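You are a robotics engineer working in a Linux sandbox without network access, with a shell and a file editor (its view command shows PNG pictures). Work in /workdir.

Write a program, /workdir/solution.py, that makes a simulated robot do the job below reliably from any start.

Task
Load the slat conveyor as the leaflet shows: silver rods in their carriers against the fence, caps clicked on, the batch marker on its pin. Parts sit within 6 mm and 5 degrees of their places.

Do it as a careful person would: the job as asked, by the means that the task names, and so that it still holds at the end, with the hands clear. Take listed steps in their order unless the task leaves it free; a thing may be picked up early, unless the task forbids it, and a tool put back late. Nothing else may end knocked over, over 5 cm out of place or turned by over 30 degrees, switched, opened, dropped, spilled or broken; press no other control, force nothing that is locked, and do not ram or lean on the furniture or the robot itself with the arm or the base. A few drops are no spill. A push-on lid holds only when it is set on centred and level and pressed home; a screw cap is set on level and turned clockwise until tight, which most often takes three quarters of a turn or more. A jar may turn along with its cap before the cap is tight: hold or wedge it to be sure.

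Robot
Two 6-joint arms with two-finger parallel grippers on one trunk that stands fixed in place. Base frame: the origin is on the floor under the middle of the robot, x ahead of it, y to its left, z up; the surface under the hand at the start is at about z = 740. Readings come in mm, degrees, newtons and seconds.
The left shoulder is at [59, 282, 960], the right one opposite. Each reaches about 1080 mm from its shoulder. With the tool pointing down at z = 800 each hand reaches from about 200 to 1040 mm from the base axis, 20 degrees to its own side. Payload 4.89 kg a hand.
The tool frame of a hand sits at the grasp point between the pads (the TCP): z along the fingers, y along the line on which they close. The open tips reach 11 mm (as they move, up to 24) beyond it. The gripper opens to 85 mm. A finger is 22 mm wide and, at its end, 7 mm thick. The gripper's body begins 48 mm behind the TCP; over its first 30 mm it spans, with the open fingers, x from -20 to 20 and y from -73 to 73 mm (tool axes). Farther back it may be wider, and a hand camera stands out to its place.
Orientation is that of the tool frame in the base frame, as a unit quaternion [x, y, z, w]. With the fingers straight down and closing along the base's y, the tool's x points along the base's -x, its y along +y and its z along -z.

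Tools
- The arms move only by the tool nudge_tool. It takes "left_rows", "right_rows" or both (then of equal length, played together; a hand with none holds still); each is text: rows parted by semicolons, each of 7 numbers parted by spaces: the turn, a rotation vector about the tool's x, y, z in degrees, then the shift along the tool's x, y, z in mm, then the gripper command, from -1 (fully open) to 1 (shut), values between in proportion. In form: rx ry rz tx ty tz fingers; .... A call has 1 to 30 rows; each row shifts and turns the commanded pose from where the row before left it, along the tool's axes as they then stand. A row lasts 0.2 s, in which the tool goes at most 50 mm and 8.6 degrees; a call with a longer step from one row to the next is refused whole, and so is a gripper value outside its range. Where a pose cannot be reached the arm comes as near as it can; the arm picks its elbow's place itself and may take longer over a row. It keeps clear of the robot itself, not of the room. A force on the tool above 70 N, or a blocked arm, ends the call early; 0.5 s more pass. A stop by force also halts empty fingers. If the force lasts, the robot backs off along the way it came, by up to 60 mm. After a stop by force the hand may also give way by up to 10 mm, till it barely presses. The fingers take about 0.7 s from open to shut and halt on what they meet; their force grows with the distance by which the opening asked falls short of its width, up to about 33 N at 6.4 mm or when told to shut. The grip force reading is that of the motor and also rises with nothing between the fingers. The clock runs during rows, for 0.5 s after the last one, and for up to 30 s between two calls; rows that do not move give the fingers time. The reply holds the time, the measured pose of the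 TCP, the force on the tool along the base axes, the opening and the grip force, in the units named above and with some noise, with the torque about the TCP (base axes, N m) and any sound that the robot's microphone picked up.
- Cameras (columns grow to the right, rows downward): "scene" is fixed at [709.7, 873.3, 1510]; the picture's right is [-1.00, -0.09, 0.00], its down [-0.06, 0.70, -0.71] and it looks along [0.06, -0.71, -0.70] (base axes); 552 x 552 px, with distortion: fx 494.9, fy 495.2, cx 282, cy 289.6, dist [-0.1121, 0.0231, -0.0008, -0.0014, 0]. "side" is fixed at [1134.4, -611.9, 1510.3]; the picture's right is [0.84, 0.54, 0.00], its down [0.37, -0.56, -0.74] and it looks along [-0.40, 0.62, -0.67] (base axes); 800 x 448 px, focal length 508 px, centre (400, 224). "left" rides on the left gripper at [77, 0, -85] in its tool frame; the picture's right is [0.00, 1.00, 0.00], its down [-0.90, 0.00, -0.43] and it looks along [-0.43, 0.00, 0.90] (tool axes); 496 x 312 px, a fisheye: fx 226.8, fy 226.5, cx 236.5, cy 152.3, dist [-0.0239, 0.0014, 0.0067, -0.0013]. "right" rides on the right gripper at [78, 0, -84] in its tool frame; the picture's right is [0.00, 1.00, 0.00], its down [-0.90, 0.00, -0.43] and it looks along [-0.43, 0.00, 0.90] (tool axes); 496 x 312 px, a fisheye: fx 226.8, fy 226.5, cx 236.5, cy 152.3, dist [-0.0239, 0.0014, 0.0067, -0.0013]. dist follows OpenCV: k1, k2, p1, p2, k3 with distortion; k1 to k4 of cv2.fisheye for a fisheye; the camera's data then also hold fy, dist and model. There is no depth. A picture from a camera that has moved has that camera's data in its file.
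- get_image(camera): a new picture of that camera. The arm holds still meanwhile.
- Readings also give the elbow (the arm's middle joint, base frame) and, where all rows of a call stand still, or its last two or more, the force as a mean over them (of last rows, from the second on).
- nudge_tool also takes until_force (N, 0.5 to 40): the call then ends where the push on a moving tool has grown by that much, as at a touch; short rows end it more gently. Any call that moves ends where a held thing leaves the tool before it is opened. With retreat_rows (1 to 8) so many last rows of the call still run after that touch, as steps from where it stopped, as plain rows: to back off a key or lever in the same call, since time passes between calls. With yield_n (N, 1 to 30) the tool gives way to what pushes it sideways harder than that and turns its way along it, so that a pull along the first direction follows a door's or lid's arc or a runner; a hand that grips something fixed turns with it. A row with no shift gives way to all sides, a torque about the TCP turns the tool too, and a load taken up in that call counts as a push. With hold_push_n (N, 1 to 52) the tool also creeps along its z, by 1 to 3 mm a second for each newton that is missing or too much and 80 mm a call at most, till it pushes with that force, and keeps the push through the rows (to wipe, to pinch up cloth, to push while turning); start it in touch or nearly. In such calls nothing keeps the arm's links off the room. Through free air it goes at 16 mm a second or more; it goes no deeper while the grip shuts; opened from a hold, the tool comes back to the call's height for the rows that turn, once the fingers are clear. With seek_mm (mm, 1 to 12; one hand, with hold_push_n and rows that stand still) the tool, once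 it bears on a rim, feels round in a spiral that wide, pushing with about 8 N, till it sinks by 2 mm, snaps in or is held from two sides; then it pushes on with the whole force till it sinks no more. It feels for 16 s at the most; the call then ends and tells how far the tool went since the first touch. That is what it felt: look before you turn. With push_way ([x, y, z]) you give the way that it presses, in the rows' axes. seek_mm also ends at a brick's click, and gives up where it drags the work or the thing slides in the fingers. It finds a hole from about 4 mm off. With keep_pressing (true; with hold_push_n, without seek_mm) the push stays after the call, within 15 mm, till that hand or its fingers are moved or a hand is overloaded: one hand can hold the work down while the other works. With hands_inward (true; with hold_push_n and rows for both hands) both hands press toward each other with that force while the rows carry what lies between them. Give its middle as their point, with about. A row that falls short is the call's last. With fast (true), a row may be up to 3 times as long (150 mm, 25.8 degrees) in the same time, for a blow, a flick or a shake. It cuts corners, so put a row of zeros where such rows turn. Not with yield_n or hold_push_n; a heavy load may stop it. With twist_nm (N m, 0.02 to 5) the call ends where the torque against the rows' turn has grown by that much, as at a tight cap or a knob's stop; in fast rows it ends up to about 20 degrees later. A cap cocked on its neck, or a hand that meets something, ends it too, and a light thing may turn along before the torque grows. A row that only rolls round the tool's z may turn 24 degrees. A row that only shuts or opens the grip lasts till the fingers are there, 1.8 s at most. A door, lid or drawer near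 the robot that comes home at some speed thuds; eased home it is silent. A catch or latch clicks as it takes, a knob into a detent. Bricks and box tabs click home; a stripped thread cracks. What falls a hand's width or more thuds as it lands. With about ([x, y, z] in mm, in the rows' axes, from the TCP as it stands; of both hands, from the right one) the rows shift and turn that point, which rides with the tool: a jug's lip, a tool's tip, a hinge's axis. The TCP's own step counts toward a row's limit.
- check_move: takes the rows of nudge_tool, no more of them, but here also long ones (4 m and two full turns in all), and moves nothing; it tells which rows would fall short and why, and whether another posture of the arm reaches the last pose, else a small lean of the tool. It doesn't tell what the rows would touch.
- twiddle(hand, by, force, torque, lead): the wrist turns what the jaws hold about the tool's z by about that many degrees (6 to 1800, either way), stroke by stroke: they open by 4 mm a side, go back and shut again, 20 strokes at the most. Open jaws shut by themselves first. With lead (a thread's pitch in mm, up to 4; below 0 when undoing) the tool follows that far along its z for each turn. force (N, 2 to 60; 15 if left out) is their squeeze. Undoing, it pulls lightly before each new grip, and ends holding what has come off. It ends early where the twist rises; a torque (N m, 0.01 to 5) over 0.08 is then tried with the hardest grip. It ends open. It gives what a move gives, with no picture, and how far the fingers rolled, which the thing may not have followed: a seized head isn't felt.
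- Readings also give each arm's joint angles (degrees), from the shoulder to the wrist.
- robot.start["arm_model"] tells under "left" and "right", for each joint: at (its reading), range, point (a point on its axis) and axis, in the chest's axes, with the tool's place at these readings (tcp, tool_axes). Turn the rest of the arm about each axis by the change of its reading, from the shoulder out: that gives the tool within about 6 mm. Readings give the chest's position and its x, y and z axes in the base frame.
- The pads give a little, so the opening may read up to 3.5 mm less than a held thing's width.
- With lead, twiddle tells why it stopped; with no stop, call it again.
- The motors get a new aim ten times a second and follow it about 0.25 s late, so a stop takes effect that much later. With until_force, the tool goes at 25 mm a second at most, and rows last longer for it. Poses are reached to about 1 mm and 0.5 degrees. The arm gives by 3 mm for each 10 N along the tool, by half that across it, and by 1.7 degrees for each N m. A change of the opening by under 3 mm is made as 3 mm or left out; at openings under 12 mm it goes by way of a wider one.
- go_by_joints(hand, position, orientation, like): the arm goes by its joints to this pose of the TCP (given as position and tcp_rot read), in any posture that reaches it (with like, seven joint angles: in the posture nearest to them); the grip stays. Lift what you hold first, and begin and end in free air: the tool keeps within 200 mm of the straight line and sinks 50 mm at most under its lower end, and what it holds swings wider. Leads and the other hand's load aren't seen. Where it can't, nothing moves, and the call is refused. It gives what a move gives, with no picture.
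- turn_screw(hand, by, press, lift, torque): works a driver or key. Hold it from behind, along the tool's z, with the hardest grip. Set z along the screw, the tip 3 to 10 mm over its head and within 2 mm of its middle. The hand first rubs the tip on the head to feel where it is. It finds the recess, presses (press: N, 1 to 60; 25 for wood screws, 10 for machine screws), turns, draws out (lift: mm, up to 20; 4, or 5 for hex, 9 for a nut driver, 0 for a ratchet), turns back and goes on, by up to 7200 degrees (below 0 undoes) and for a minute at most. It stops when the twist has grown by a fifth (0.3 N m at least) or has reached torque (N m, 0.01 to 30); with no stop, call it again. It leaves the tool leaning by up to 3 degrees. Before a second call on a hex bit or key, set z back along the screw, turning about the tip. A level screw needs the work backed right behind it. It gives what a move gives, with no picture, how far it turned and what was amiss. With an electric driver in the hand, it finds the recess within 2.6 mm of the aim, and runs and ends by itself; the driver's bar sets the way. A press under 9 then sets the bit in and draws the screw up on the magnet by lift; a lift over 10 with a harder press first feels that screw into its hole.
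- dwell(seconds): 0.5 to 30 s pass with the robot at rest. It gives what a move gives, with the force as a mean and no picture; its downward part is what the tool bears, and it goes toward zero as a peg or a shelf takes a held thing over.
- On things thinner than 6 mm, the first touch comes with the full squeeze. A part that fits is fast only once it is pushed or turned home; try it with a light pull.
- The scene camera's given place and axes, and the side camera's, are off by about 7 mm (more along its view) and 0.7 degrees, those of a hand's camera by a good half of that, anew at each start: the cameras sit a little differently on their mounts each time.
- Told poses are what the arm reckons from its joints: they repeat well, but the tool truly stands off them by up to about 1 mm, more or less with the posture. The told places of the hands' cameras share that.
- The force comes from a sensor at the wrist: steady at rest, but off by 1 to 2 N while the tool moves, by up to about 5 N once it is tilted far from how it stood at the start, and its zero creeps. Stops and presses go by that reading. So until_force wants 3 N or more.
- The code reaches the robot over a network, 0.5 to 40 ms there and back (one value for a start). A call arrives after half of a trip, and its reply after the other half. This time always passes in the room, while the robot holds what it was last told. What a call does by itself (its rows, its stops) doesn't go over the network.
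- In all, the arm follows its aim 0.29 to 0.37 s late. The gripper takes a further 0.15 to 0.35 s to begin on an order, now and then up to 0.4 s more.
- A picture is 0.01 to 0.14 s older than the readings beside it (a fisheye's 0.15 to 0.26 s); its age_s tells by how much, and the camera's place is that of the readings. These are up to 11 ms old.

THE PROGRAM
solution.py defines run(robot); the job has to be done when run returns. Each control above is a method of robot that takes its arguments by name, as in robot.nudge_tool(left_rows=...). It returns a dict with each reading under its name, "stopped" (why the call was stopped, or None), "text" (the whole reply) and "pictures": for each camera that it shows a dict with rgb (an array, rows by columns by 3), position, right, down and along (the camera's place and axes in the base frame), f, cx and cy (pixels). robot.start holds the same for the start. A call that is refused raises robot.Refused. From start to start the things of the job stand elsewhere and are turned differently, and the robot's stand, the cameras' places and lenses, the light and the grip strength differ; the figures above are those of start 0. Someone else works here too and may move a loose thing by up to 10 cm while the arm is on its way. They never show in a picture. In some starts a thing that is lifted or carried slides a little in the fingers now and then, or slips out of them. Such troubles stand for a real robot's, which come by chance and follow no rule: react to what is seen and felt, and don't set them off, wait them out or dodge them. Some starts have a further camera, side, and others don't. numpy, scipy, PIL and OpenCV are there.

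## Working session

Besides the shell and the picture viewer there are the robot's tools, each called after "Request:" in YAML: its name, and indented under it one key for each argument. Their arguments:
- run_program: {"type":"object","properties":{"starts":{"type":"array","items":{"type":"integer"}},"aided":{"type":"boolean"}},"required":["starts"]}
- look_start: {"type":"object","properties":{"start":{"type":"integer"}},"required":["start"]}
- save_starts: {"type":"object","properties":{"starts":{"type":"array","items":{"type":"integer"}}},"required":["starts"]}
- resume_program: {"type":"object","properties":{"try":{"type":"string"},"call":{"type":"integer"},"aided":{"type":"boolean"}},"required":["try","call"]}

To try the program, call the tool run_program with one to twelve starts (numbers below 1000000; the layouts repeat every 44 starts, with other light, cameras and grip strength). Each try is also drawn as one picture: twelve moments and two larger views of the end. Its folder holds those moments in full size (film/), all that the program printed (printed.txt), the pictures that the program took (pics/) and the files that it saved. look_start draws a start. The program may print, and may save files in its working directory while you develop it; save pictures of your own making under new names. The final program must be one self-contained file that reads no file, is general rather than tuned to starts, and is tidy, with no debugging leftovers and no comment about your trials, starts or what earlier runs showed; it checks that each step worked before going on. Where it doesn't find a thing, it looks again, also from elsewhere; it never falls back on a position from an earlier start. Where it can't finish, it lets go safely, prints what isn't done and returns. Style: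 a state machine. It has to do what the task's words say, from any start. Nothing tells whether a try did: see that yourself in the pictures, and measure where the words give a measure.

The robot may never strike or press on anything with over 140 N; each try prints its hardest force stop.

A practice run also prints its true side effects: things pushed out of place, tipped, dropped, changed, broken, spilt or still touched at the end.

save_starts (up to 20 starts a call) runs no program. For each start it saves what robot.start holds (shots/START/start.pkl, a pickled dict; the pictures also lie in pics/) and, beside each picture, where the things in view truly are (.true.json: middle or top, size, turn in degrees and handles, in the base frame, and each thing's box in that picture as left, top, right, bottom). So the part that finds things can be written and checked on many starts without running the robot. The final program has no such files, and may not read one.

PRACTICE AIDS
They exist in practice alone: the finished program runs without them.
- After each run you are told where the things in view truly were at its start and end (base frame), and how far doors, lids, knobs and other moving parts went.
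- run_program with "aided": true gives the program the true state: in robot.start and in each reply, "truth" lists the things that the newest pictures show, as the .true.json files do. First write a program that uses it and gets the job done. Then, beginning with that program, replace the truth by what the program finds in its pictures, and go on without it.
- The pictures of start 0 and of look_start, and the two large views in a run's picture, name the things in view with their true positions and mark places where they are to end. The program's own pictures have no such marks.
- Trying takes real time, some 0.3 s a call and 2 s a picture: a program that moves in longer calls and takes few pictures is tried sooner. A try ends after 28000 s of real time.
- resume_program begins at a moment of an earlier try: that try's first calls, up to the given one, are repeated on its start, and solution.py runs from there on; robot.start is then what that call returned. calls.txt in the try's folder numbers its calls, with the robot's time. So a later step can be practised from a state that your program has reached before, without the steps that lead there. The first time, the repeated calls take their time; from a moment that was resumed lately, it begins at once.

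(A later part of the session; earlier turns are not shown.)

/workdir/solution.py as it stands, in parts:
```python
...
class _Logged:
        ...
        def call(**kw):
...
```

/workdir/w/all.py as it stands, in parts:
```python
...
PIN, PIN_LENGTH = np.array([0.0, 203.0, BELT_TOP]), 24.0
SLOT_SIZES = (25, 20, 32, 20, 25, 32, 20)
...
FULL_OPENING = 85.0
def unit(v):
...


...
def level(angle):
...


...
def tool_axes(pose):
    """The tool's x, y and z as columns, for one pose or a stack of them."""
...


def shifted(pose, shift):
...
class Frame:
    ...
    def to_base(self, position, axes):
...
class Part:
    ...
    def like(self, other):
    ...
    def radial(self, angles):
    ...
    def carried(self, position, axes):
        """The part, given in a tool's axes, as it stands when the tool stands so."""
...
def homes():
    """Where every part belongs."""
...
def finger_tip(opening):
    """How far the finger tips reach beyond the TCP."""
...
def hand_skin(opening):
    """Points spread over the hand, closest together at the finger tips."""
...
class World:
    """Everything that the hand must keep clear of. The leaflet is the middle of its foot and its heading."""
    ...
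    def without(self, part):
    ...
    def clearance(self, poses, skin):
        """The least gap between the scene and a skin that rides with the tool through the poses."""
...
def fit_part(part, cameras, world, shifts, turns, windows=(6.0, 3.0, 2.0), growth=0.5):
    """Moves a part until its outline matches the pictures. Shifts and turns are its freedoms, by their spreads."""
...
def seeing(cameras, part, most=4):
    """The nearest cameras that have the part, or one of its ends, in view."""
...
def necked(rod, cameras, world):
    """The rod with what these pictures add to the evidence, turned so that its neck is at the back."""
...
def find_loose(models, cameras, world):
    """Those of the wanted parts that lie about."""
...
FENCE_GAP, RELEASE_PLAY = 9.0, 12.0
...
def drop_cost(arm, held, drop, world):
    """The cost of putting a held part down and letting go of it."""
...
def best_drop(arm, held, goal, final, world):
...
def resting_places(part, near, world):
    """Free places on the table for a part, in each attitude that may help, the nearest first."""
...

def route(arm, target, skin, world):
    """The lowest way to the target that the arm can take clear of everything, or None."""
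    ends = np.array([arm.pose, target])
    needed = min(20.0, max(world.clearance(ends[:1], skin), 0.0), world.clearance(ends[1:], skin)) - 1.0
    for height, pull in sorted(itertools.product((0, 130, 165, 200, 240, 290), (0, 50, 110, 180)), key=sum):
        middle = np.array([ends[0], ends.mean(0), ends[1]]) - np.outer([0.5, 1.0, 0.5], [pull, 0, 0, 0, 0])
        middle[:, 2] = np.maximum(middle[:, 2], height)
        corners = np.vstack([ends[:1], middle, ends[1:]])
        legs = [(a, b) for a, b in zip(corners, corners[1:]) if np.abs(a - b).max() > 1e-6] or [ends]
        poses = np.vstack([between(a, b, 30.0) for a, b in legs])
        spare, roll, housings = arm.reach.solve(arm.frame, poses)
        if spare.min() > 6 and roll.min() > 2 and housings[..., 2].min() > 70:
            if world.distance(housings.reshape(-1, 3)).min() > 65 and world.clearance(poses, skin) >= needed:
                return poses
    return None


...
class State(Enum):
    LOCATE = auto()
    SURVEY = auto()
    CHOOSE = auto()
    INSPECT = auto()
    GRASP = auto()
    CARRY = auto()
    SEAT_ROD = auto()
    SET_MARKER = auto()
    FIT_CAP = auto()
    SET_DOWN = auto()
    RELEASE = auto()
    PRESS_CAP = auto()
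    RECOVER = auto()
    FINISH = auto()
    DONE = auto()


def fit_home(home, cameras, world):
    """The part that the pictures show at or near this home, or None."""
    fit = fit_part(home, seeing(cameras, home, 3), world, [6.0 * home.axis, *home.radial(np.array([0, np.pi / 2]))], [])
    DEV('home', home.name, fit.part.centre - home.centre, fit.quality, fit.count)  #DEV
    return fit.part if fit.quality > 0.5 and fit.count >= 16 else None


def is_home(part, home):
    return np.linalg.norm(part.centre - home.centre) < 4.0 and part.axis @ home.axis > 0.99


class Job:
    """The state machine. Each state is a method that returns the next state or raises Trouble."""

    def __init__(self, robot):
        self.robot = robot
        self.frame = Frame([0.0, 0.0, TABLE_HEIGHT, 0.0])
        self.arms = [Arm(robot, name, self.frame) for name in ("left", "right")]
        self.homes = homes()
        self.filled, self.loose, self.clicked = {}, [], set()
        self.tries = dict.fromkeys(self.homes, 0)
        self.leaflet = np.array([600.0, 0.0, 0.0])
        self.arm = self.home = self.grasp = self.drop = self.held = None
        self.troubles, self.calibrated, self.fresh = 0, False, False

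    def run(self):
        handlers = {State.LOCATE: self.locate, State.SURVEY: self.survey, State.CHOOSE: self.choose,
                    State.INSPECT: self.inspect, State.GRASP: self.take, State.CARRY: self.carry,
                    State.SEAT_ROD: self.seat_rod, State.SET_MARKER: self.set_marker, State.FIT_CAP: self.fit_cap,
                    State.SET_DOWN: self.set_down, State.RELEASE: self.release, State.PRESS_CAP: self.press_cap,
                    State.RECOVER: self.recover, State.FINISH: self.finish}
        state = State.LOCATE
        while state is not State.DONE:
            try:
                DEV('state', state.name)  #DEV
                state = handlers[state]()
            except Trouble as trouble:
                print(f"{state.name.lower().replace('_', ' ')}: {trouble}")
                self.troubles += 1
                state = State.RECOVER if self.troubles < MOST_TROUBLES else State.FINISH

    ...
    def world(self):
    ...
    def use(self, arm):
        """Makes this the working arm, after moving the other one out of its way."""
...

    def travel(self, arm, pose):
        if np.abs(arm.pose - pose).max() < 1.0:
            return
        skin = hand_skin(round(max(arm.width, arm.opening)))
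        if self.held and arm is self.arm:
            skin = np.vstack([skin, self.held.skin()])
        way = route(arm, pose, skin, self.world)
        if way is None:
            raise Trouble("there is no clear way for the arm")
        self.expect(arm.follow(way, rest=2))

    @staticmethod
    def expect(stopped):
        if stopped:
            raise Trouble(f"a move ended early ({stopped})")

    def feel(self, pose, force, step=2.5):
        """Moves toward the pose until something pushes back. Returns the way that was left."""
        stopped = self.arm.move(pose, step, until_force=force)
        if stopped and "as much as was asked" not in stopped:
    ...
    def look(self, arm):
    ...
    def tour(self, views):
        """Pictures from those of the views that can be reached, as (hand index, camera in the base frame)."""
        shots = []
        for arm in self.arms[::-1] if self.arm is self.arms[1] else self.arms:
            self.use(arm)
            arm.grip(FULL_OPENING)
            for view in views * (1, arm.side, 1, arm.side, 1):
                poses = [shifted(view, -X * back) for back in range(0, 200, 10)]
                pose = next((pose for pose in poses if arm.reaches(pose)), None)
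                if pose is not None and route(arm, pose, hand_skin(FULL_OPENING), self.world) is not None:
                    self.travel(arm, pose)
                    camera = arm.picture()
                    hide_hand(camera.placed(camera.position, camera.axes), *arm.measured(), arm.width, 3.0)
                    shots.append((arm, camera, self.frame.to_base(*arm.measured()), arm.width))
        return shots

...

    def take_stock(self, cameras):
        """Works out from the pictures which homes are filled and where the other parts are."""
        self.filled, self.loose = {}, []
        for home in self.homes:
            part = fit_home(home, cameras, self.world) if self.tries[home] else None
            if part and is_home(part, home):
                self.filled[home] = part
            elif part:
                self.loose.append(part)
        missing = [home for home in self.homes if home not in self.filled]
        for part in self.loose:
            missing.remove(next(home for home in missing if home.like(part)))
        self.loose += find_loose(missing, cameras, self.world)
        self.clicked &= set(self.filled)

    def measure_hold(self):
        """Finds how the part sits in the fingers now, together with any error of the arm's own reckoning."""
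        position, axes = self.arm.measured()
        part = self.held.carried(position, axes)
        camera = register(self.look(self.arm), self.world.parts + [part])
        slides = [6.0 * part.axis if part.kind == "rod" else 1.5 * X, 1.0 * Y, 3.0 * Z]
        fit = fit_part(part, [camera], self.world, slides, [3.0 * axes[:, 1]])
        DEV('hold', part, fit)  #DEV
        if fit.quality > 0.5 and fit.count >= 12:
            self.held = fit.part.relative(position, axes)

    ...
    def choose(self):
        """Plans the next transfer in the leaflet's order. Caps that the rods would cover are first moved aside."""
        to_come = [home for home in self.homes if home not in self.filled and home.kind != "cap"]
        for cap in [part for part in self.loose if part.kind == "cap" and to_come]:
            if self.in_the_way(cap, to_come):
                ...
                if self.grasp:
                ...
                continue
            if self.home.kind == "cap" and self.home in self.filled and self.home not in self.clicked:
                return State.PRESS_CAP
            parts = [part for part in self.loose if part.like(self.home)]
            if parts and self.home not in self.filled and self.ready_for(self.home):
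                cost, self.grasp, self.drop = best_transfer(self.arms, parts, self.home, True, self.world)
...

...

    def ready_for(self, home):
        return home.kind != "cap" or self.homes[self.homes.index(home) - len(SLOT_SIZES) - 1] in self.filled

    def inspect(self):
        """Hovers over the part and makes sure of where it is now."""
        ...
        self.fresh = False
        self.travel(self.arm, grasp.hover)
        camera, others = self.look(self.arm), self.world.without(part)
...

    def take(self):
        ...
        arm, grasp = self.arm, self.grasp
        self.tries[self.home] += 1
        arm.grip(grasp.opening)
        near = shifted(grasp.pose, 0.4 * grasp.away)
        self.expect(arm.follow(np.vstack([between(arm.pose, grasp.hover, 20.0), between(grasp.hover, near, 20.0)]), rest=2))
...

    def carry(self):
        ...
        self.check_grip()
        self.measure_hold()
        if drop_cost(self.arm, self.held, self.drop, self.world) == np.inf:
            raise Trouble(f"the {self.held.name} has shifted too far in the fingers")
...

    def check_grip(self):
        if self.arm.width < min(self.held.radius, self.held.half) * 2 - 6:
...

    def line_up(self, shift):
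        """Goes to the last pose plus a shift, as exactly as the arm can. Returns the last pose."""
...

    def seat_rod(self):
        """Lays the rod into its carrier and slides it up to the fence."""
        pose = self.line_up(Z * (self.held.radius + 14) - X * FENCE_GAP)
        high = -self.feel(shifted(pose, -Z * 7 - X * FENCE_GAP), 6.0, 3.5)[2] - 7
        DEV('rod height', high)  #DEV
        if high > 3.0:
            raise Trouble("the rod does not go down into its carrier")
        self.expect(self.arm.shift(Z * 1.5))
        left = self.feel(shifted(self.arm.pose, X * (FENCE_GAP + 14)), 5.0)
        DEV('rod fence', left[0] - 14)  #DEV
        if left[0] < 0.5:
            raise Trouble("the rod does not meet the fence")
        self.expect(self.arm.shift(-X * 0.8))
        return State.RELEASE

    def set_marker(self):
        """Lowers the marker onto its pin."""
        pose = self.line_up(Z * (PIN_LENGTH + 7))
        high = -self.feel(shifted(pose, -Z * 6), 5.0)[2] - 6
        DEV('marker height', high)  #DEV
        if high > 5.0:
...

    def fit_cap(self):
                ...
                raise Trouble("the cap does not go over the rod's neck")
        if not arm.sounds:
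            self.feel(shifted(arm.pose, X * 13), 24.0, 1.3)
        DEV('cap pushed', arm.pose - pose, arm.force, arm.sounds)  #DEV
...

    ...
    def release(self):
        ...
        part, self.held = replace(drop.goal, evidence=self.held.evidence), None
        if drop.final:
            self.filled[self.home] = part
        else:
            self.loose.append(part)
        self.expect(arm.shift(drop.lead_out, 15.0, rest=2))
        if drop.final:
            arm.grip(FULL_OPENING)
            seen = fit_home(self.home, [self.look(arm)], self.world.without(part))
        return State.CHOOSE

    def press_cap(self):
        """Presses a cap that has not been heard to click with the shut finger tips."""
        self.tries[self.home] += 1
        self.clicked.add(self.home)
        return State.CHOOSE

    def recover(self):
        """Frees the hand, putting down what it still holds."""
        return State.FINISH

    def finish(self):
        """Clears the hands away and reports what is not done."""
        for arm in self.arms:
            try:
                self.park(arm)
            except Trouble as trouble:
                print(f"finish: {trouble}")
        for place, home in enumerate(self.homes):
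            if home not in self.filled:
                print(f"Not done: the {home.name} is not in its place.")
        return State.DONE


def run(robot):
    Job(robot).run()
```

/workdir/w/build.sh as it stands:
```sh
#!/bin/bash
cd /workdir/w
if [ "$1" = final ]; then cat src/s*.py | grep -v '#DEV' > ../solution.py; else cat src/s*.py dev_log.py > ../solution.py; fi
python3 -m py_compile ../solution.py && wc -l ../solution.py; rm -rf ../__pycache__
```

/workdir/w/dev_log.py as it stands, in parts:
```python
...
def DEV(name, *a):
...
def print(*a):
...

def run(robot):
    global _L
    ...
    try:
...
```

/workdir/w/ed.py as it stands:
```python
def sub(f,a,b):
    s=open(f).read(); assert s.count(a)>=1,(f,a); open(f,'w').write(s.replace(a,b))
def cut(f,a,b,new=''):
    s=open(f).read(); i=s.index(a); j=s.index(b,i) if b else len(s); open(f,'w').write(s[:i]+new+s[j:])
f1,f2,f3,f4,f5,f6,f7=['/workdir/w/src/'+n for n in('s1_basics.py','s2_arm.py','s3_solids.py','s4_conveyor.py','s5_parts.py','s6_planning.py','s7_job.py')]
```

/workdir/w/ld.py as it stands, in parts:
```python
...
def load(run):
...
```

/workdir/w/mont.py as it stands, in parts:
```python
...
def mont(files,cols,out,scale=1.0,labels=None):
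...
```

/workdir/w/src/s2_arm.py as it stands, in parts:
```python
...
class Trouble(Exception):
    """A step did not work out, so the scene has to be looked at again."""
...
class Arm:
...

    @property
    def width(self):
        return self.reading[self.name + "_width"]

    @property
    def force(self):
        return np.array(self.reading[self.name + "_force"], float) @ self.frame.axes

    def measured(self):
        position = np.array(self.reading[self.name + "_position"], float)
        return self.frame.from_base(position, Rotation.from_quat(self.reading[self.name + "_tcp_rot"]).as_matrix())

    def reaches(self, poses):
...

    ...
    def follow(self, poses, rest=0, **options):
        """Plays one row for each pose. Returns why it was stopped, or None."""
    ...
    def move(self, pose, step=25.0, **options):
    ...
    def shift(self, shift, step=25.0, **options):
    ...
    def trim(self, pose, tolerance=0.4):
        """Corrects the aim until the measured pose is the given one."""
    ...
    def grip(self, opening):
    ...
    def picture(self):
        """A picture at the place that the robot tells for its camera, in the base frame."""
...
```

View /workdir/runs/009_start0/film.png

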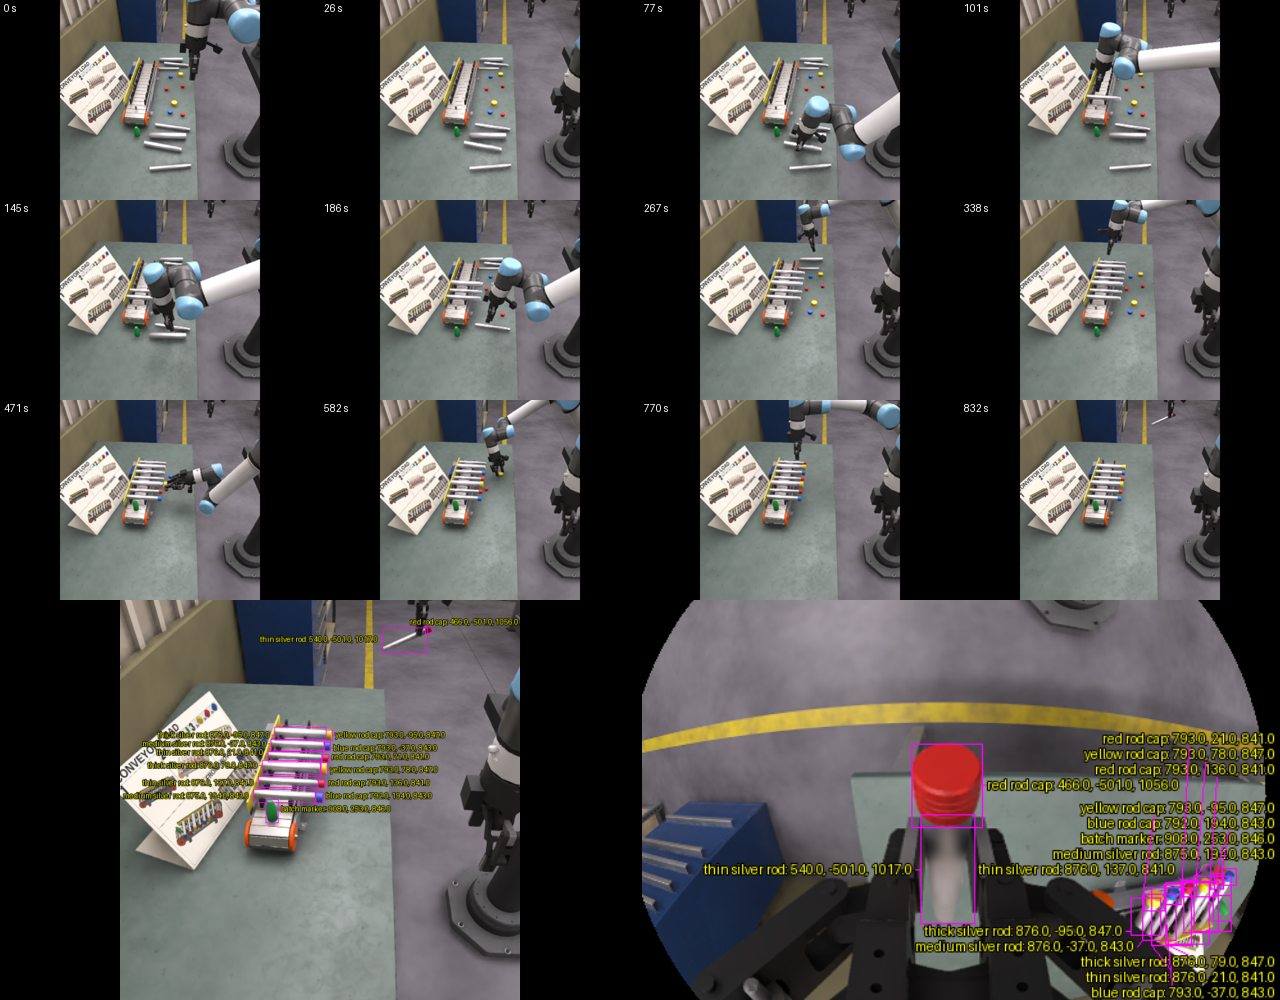

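```bash
cd /workdir/w && cat > pv.py <<'EOF'
# usage: pv.py run cols scale call...  -> m1.png
from ld import *
L=[x for x in load(sys.argv[1]) if x[0]!='note'];ims=[];lab=[]
for n in map(int,sys.argv[4:]):
    while L[n][0]!='get_image': n-=1
    ims.append(list(L[n][2]['pictures'].values())[0]['rgb'][:,:,::-1].copy());lab.append(n)
mont(ims,int(sys.argv[2]),'/workdir/w/m1.png',float(sys.argv[3]),lab)
EOF
python3 pv.py 009_start0 3 1 32 40 53 89 102 105 207 217 228 236 265 346; ls ../runs/009_start0 ; ls -la --time-style=full-iso ../runs/009_start0 ../solution.py | cut -c24-
```

```text
calls.txt
dev.txt
film
film.png
log.pkl
pics
printed.txt
solution.py
t 83565 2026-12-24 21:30:04.093062301 +0000 ../solution.py



nt     4096 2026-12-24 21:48:50.669097133 +0000 .
nt     4096 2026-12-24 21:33:06.865067952 +0000 ..
nt    10192 1970-01-01 00:00:00.000000000 +0000 calls.txt
nt    16018 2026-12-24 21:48:11.397095919 +0000 dev.txt
nt     4096 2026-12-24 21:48:50.633097132 +0000 film
nt  1189754 1970-01-01 00:00:00.000000000 +0000 film.png
nt 44288905 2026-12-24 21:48:11.397095919 +0000 log.pkl
nt    12288 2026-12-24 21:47:48.998526100 +0000 pics
nt      364 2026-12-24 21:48:11.397095919 +0000 printed.txt
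nt    83565 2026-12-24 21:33:06.869773306 +0000 solution.py
```

View /workdir/w/m1.png

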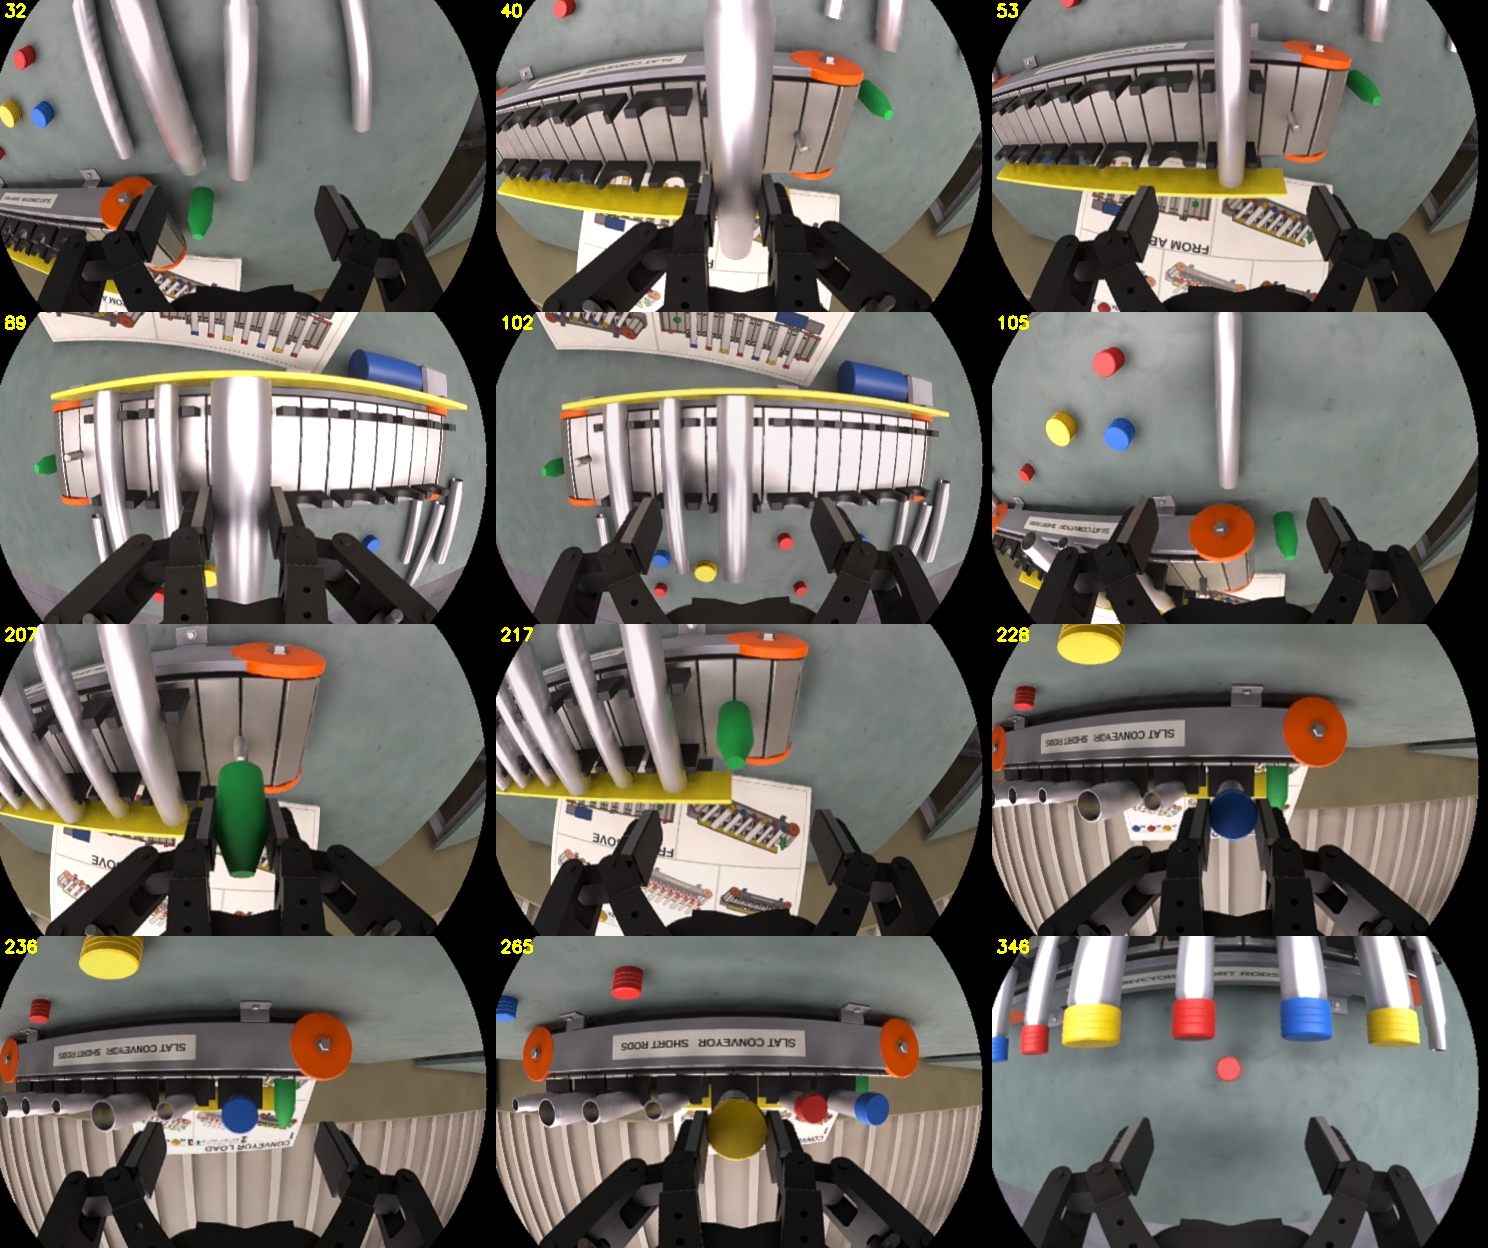

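```bash
cd /workdir/w && python3 - <<'EOF'
from ed import *
sub(f6,'''    @property
    def hover(self):
        return shifted(self.pose, self.away)
''','''    @property
    def hover(self):
        return shifted(self.pose, self.away)

    @property
    def view(self):
        """A pose near the hover from which all of the part is in the picture."""
        back = np.clip(2.2 * self.pose[4] + 20, 0, 70) if self.part.kind == "rod" else 0.0
        pose = shifted(self.hover, -back * level(self.yaw))
        return pose if self.arm.reaches(pose) else self.hover
''')
sub(f6,'def route(','''def way_out(arm, skin, world):
    """The straight shift that takes the hand out of a tight place with the most room."""
    back = -tool_axes(arm.pose)[:, 2]
    ways = [way * length for way in unit([Z, back, -X, Z - X]) for length in (90.0, 50.0)]
    ways = [way for way in ways if arm.reaches(shifted(arm.pose, way))] or [20.0 * Z]
    return max(ways, key=lambda way: sum(min(world.clearance(shifted(arm.pose, length * unit(way)), skin), 15.0)
                                         for length in (4, 10, 20, 35, np.linalg.norm(way))))


def route(''')
cut(f7,'def fit_home','class Job','''def fit_home(home, cameras, world):
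    """The part that the pictures show at or near this home, or None."""
    views, fits = seeing(cameras, home, 3), []
    for back in (0.0, 12.0):
        start = replace(home, centre=home.centre - back * home.axis)
        fits.append(fit_part(start, views, world, [5.0 * home.axis, *home.radial(np.array([0, np.pi / 2]))], []))
        if fits[0].quality > 0.8:
            break
    fit = max(fits, key=lambda fit: fit.quality)
    DEV('home', home.name, fit.part.centre - home.centre, fit.quality, fit.count)  #DEV
    if fit.quality < 0.5 or fit.count < 16 or np.linalg.norm(np.cross(fit.part.centre - home.centre, home.axis)) > 5:
        return None
    return necked(replace(fit.part, evidence=0.4), views, world) if home.kind == "rod" else fit.part


def shortfall(part, home):
    """How far a part still has to go along its axis to be home."""
    return (home.centre - part.centre) @ home.axis


''')
sub(f7,'''        self.filled, self.loose, self.clicked = {}, [], set()
''','''        self.rod_for = dict(zip(self.homes[-len(SLOT_SIZES):], self.homes))
        self.filled, self.loose, self.clicked = {}, [], set()
''')
sub(f7,'self.troubles, self.calibrated, self.fresh = 0, False, False','self.troubles, self.retries, self.calibrated, self.fresh = 0, 0, False, False')
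cut(f7,'    def travel(','    @staticmethod','''    def skin(self, arm):
        skin = hand_skin(round(max(arm.width, arm.opening)))
        return np.vstack([skin, self.held.skin()]) if self.held and arm is self.arm else skin

    def travel(self, arm, pose):
        if np.abs(arm.pose - pose).max() > 1.0:
            way = route(arm, pose, self.skin(arm), self.world)
            if way is None:
                raise Trouble("there is no clear way for the arm")
            self.expect(arm.follow(way, rest=2))

    def go_to_view(self, view):
        """Takes the hand to a view, or as near to it as the arm reaches. Returns whether it could."""
        for pose in (shifted(view, -X * back) for back in range(0, 200, 10)):
            if self.arm.reaches(pose) and route(self.arm, pose, self.skin(self.arm), self.world) is not None:
                self.travel(self.arm, pose)
                return True
        return False

''')
cut(f7,'''                poses = [shifted(view, -X * back)''','''        return shots''','''                if self.go_to_view(view):
                    shots.append((arm, arm.picture(), self.frame.to_base(*arm.measured()), arm.width))
''')
sub(f7,'as (hand index, camera in the base frame)','with the arm, its pose and its opening')
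cut(f7,'    def take_stock','    def measure_hold','''    def take_stock(self, cameras):
        """Works out from the pictures which homes are filled and where the other parts are."""
        expected, self.filled, self.loose = self.filled, {}, []
        for home in self.homes[::-1]:
            if self.tries[home] and home not in self.filled:
                others = World(self.leaflet, [part for place, part in expected.items() if place is not home])
                self.note_home(home, fit_home(home, cameras, others))
        missing = [home for home in self.homes if home not in self.filled]
        for part in self.loose:
            missing.remove(next(home for home in missing if home.like(part)))
        self.loose += find_loose(missing, cameras, self.world)
        self.clicked = {home for home in self.clicked & set(self.filled) if shortfall(self.filled[home], home) < 4.0}

    def note_home(self, home, part):
        """Records what is seen at a home. A cap can only be there on its rod; a rod the wrong way round is loose."""
        self.filled.pop(home, None)
        if part and (part.axis @ home.axis < 0 or (home.kind == "marker" and shortfall(part, home) > 5.0)):
            self.loose.append(part)
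        elif part:
            self.filled[home] = part
            if home.kind == "cap":
                self.filled[self.rod_for[home]] = self.rod_for[home]

''')
cut(f7,'''            if self.home.kind == "cap" and self.home in self.filled''','''            parts = [part''','''            if self.home in self.filled and self.needs_push(self.home):
                return State.PUSH_HOME
''')
sub(f7,'and self.ready_for(self.home):','and (self.home.kind != "cap" or self.rod_for[self.home] in self.filled):')
cut(f7,'    def ready_for','    def inspect','''    def needs_push(self, home):
        if home.kind == "cap":
            return home not in self.clicked
        return home.kind == "rod" and shortfall(self.filled[home], home) > 4.5

''')
sub(f7,'self.travel(self.arm, grasp.hover)','self.travel(self.arm, grasp.view)')
sub(f7,'''        self.tries[self.home] += 1
        arm.grip(grasp.opening)''','''        self.tries[self.home] += 1
        self.retries = 0
        arm.grip(grasp.opening)''')
sub(f7,'''        self.measure_hold()
        if drop_cost''','''        if self.held.kind != "rod":
            self.measure_hold()
        else:  #DEV
            self.look(self.arm); DEV('hold', self.held.carried(*self.arm.measured()))  #DEV
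        if drop_cost''')
sub(f7,'''        slides = [6.0 * part.axis if part.kind == "rod" else 1.5 * X, 1.0 * Y, 3.0 * Z]
        fit = fit_part(part, [camera], self.world, slides, [3.0 * axes[:, 1]])''','''        fit = fit_part(part, [camera], self.world, np.diag([1.5, 1.0, 3.0]), [3.0 * axes[:, 1]])''')
cut(f7,'    def seat_rod','    def set_marker','''    def seat_rod(self):
        """Lays the rod into its carrier and slides it up to the fence."""
        gap = FENCE_GAP + 10.0 * self.retries
        pose = self.line_up(Z * 42 - X * gap)
        high = -self.feel(shifted(pose, -Z * 7 - X * gap), 6.0, 5.0)[2] - 7
        DEV('rod height', high)  #DEV
        if 2.5 < high < 18.0:
            high = -self.feel(shifted(pose, -Z * 7 - X * gap), 14.0)[2] - 7 + self.arm.force[2] / 3
            DEV('rod height 2', high)  #DEV
        if high > 9.0:
            raise Trouble("the rod does not go down into its carrier")
        self.expect(self.arm.shift(Z * (1.2 + max(0.0, self.arm.force[2]) / 3.2)))
        left = self.feel(shifted(self.arm.pose, X * (gap + 22)), 5.0, 4.0)
        DEV('rod fence', left[0] - 22, self.arm.force)  #DEV
        if left[0] < 0.5:
            raise Trouble("the rod does not meet the fence")
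        self.expect(self.arm.shift(-X * 0.8))
        return State.RELEASE

''')
cut(f7,'''        if drop.final:
            arm.grip(FULL_OPENING)''','def run(robot)','''        if drop.final:
            arm.grip(FULL_OPENING)
            if part.kind == "rod":
                self.go_to_view(np.array([-70.0, part.centre[1], 205.0, 0.0, -8.0]))
            self.note_home(self.home, fit_home(self.home, [self.look(arm)], self.world.without(part)))
            if self.home not in self.filled:
                raise Trouble(f"the {part.name} is not seen in its place")
        return State.CHOOSE

    def push_home(self):
        """Pushes a rod that is short of the fence, or a cap that has not clicked, with the finger tips."""
        home, part, pitch = self.home, self.filled[self.home], 60.0
        self.tries[home] += 1
        self.fresh = False
        self.use(self.arms[int(self.frame.to_base(home.centre, np.eye(3))[0][1] < 0)])
        opening = 2 * home.radius - 14.0
        self.arm.grip(opening)
        edge = tool_axes([0, 0, 0, 0, pitch]) @ (-11.0, 0.0, finger_tip(opening))
        pose = np.r_[home.centre - home.half * X - edge, 0.0, pitch]
        start = shifted(pose, -X * (max(shortfall(part, home), 0.0) + 22))
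        self.travel(self.arm, start)
        self.arm.trim(start)
        self.arm.sounds.clear()
        force = 36.0 if home.kind == "cap" else 6.0
        short = self.feel(shifted(pose, X * (force / 2.5 + 4)), force, 2.0)[0] - 4 - force / 2.5
        short -= self.arm.force[0] / 3
        DEV('pushed', home.name, short, self.arm.force, self.arm.sounds)  #DEV
        self.expect(self.arm.move(shifted(pose, -X * 35), 15.0))
        if short > 4.0 and not self.arm.sounds:
            raise Trouble(f"the {home.name} does not go home")
        self.filled[home] = home
        self.clicked.add(home)
        return State.CHOOSE

    def recover(self):
        """Frees the hand. What it still holds is tried again, and after that set down to be taken anew."""
        arm = self.arm
        if arm is None:
            return State.LOCATE
        arm.grip(arm.opening)
        if self.held and not self.gripping:
            self.held = None
        if not self.held and arm.opening < FULL_OPENING:
            arm.grip(min(FULL_OPENING, max(arm.width + 10.0, arm.opening)))
        if self.world.clearance(arm.pose, self.skin(arm)) < 20.0 or arm.pose[2] < 90.0:
            self.expect(arm.shift(way_out(arm, self.skin(arm), self.world), 10.0))
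        if not self.held:
            return State.SURVEY
        self.retries += 1
        if self.retries > 2 or drop_cost(arm, self.held, self.drop, self.world) == np.inf:
            self.drop = self.rest_for_held() or self.drop
        return State.CARRY

    def rest_for_held(self):
        """A place on the table at which the held part can be let go, or None."""
        for place in resting_places(self.held, self.arm.pose[:3], self.world):
            cost, drop = best_drop(self.arm, self.held, place, False, self.world)
            if cost < np.inf:
                return drop
        return None

    def finish(self):
        """Lets go of anything held, clears the hands away and reports what is not done."""
        for step in (self.let_go, *(functools.partial(self.park, arm) for arm in self.arms)):
            try:
                step()
            except Trouble as trouble:
                print(f"finish: {trouble}")
        for home in self.homes:
            if home not in self.filled or self.needs_push(home):
                print(f"Not done: the {home.name} {PIN[1] - home.centre[1]:.0f} mm along from the pin is not home.")
        return State.DONE

    def let_go(self):
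        """Lowers a held part until it rests on something, over a free place if there is one, and opens."""
        if self.held:
            drop = self.rest_for_held()
            way = drop and route(self.arm, shifted(drop.pose(self.held), 45 * Z), self.skin(self.arm), self.world)
            if way is not None:
                self.arm.follow(way)
            self.arm.shift(-Z * self.arm.pose[2], 5.0, until_force=4.0)
            self.arm.grip(2 * self.held.radius + RELEASE_PLAY)
            self.held = None
            self.arm.shift(80 * Z)


''')
cut(f7,'    def check_grip','    def line_up','''    @property
    def gripping(self):
        return self.arm.width > 2 * min(self.held.radius, self.held.half) - 6

    def check_grip(self):
        if not self.gripping:
            raise Trouble(f"the {self.held.name} has slipped out of the fingers")

''')
sub(f7,'State.PRESS_CAP: self.press_cap','State.PUSH_HOME: self.push_home')
sub(f7,'    PRESS_CAP = auto()','    PUSH_HOME = auto()')
sub(f7,'''        if not arm.sounds:
            self.feel(shifted(arm.pose, X * 13), 24.0, 1.3)''','''        if not arm.sounds:
            self.feel(shifted(arm.pose, X * 13), 24.0, 1.5)''')
EOF
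./build.sh
```

```text
1840 ../solution.py
```

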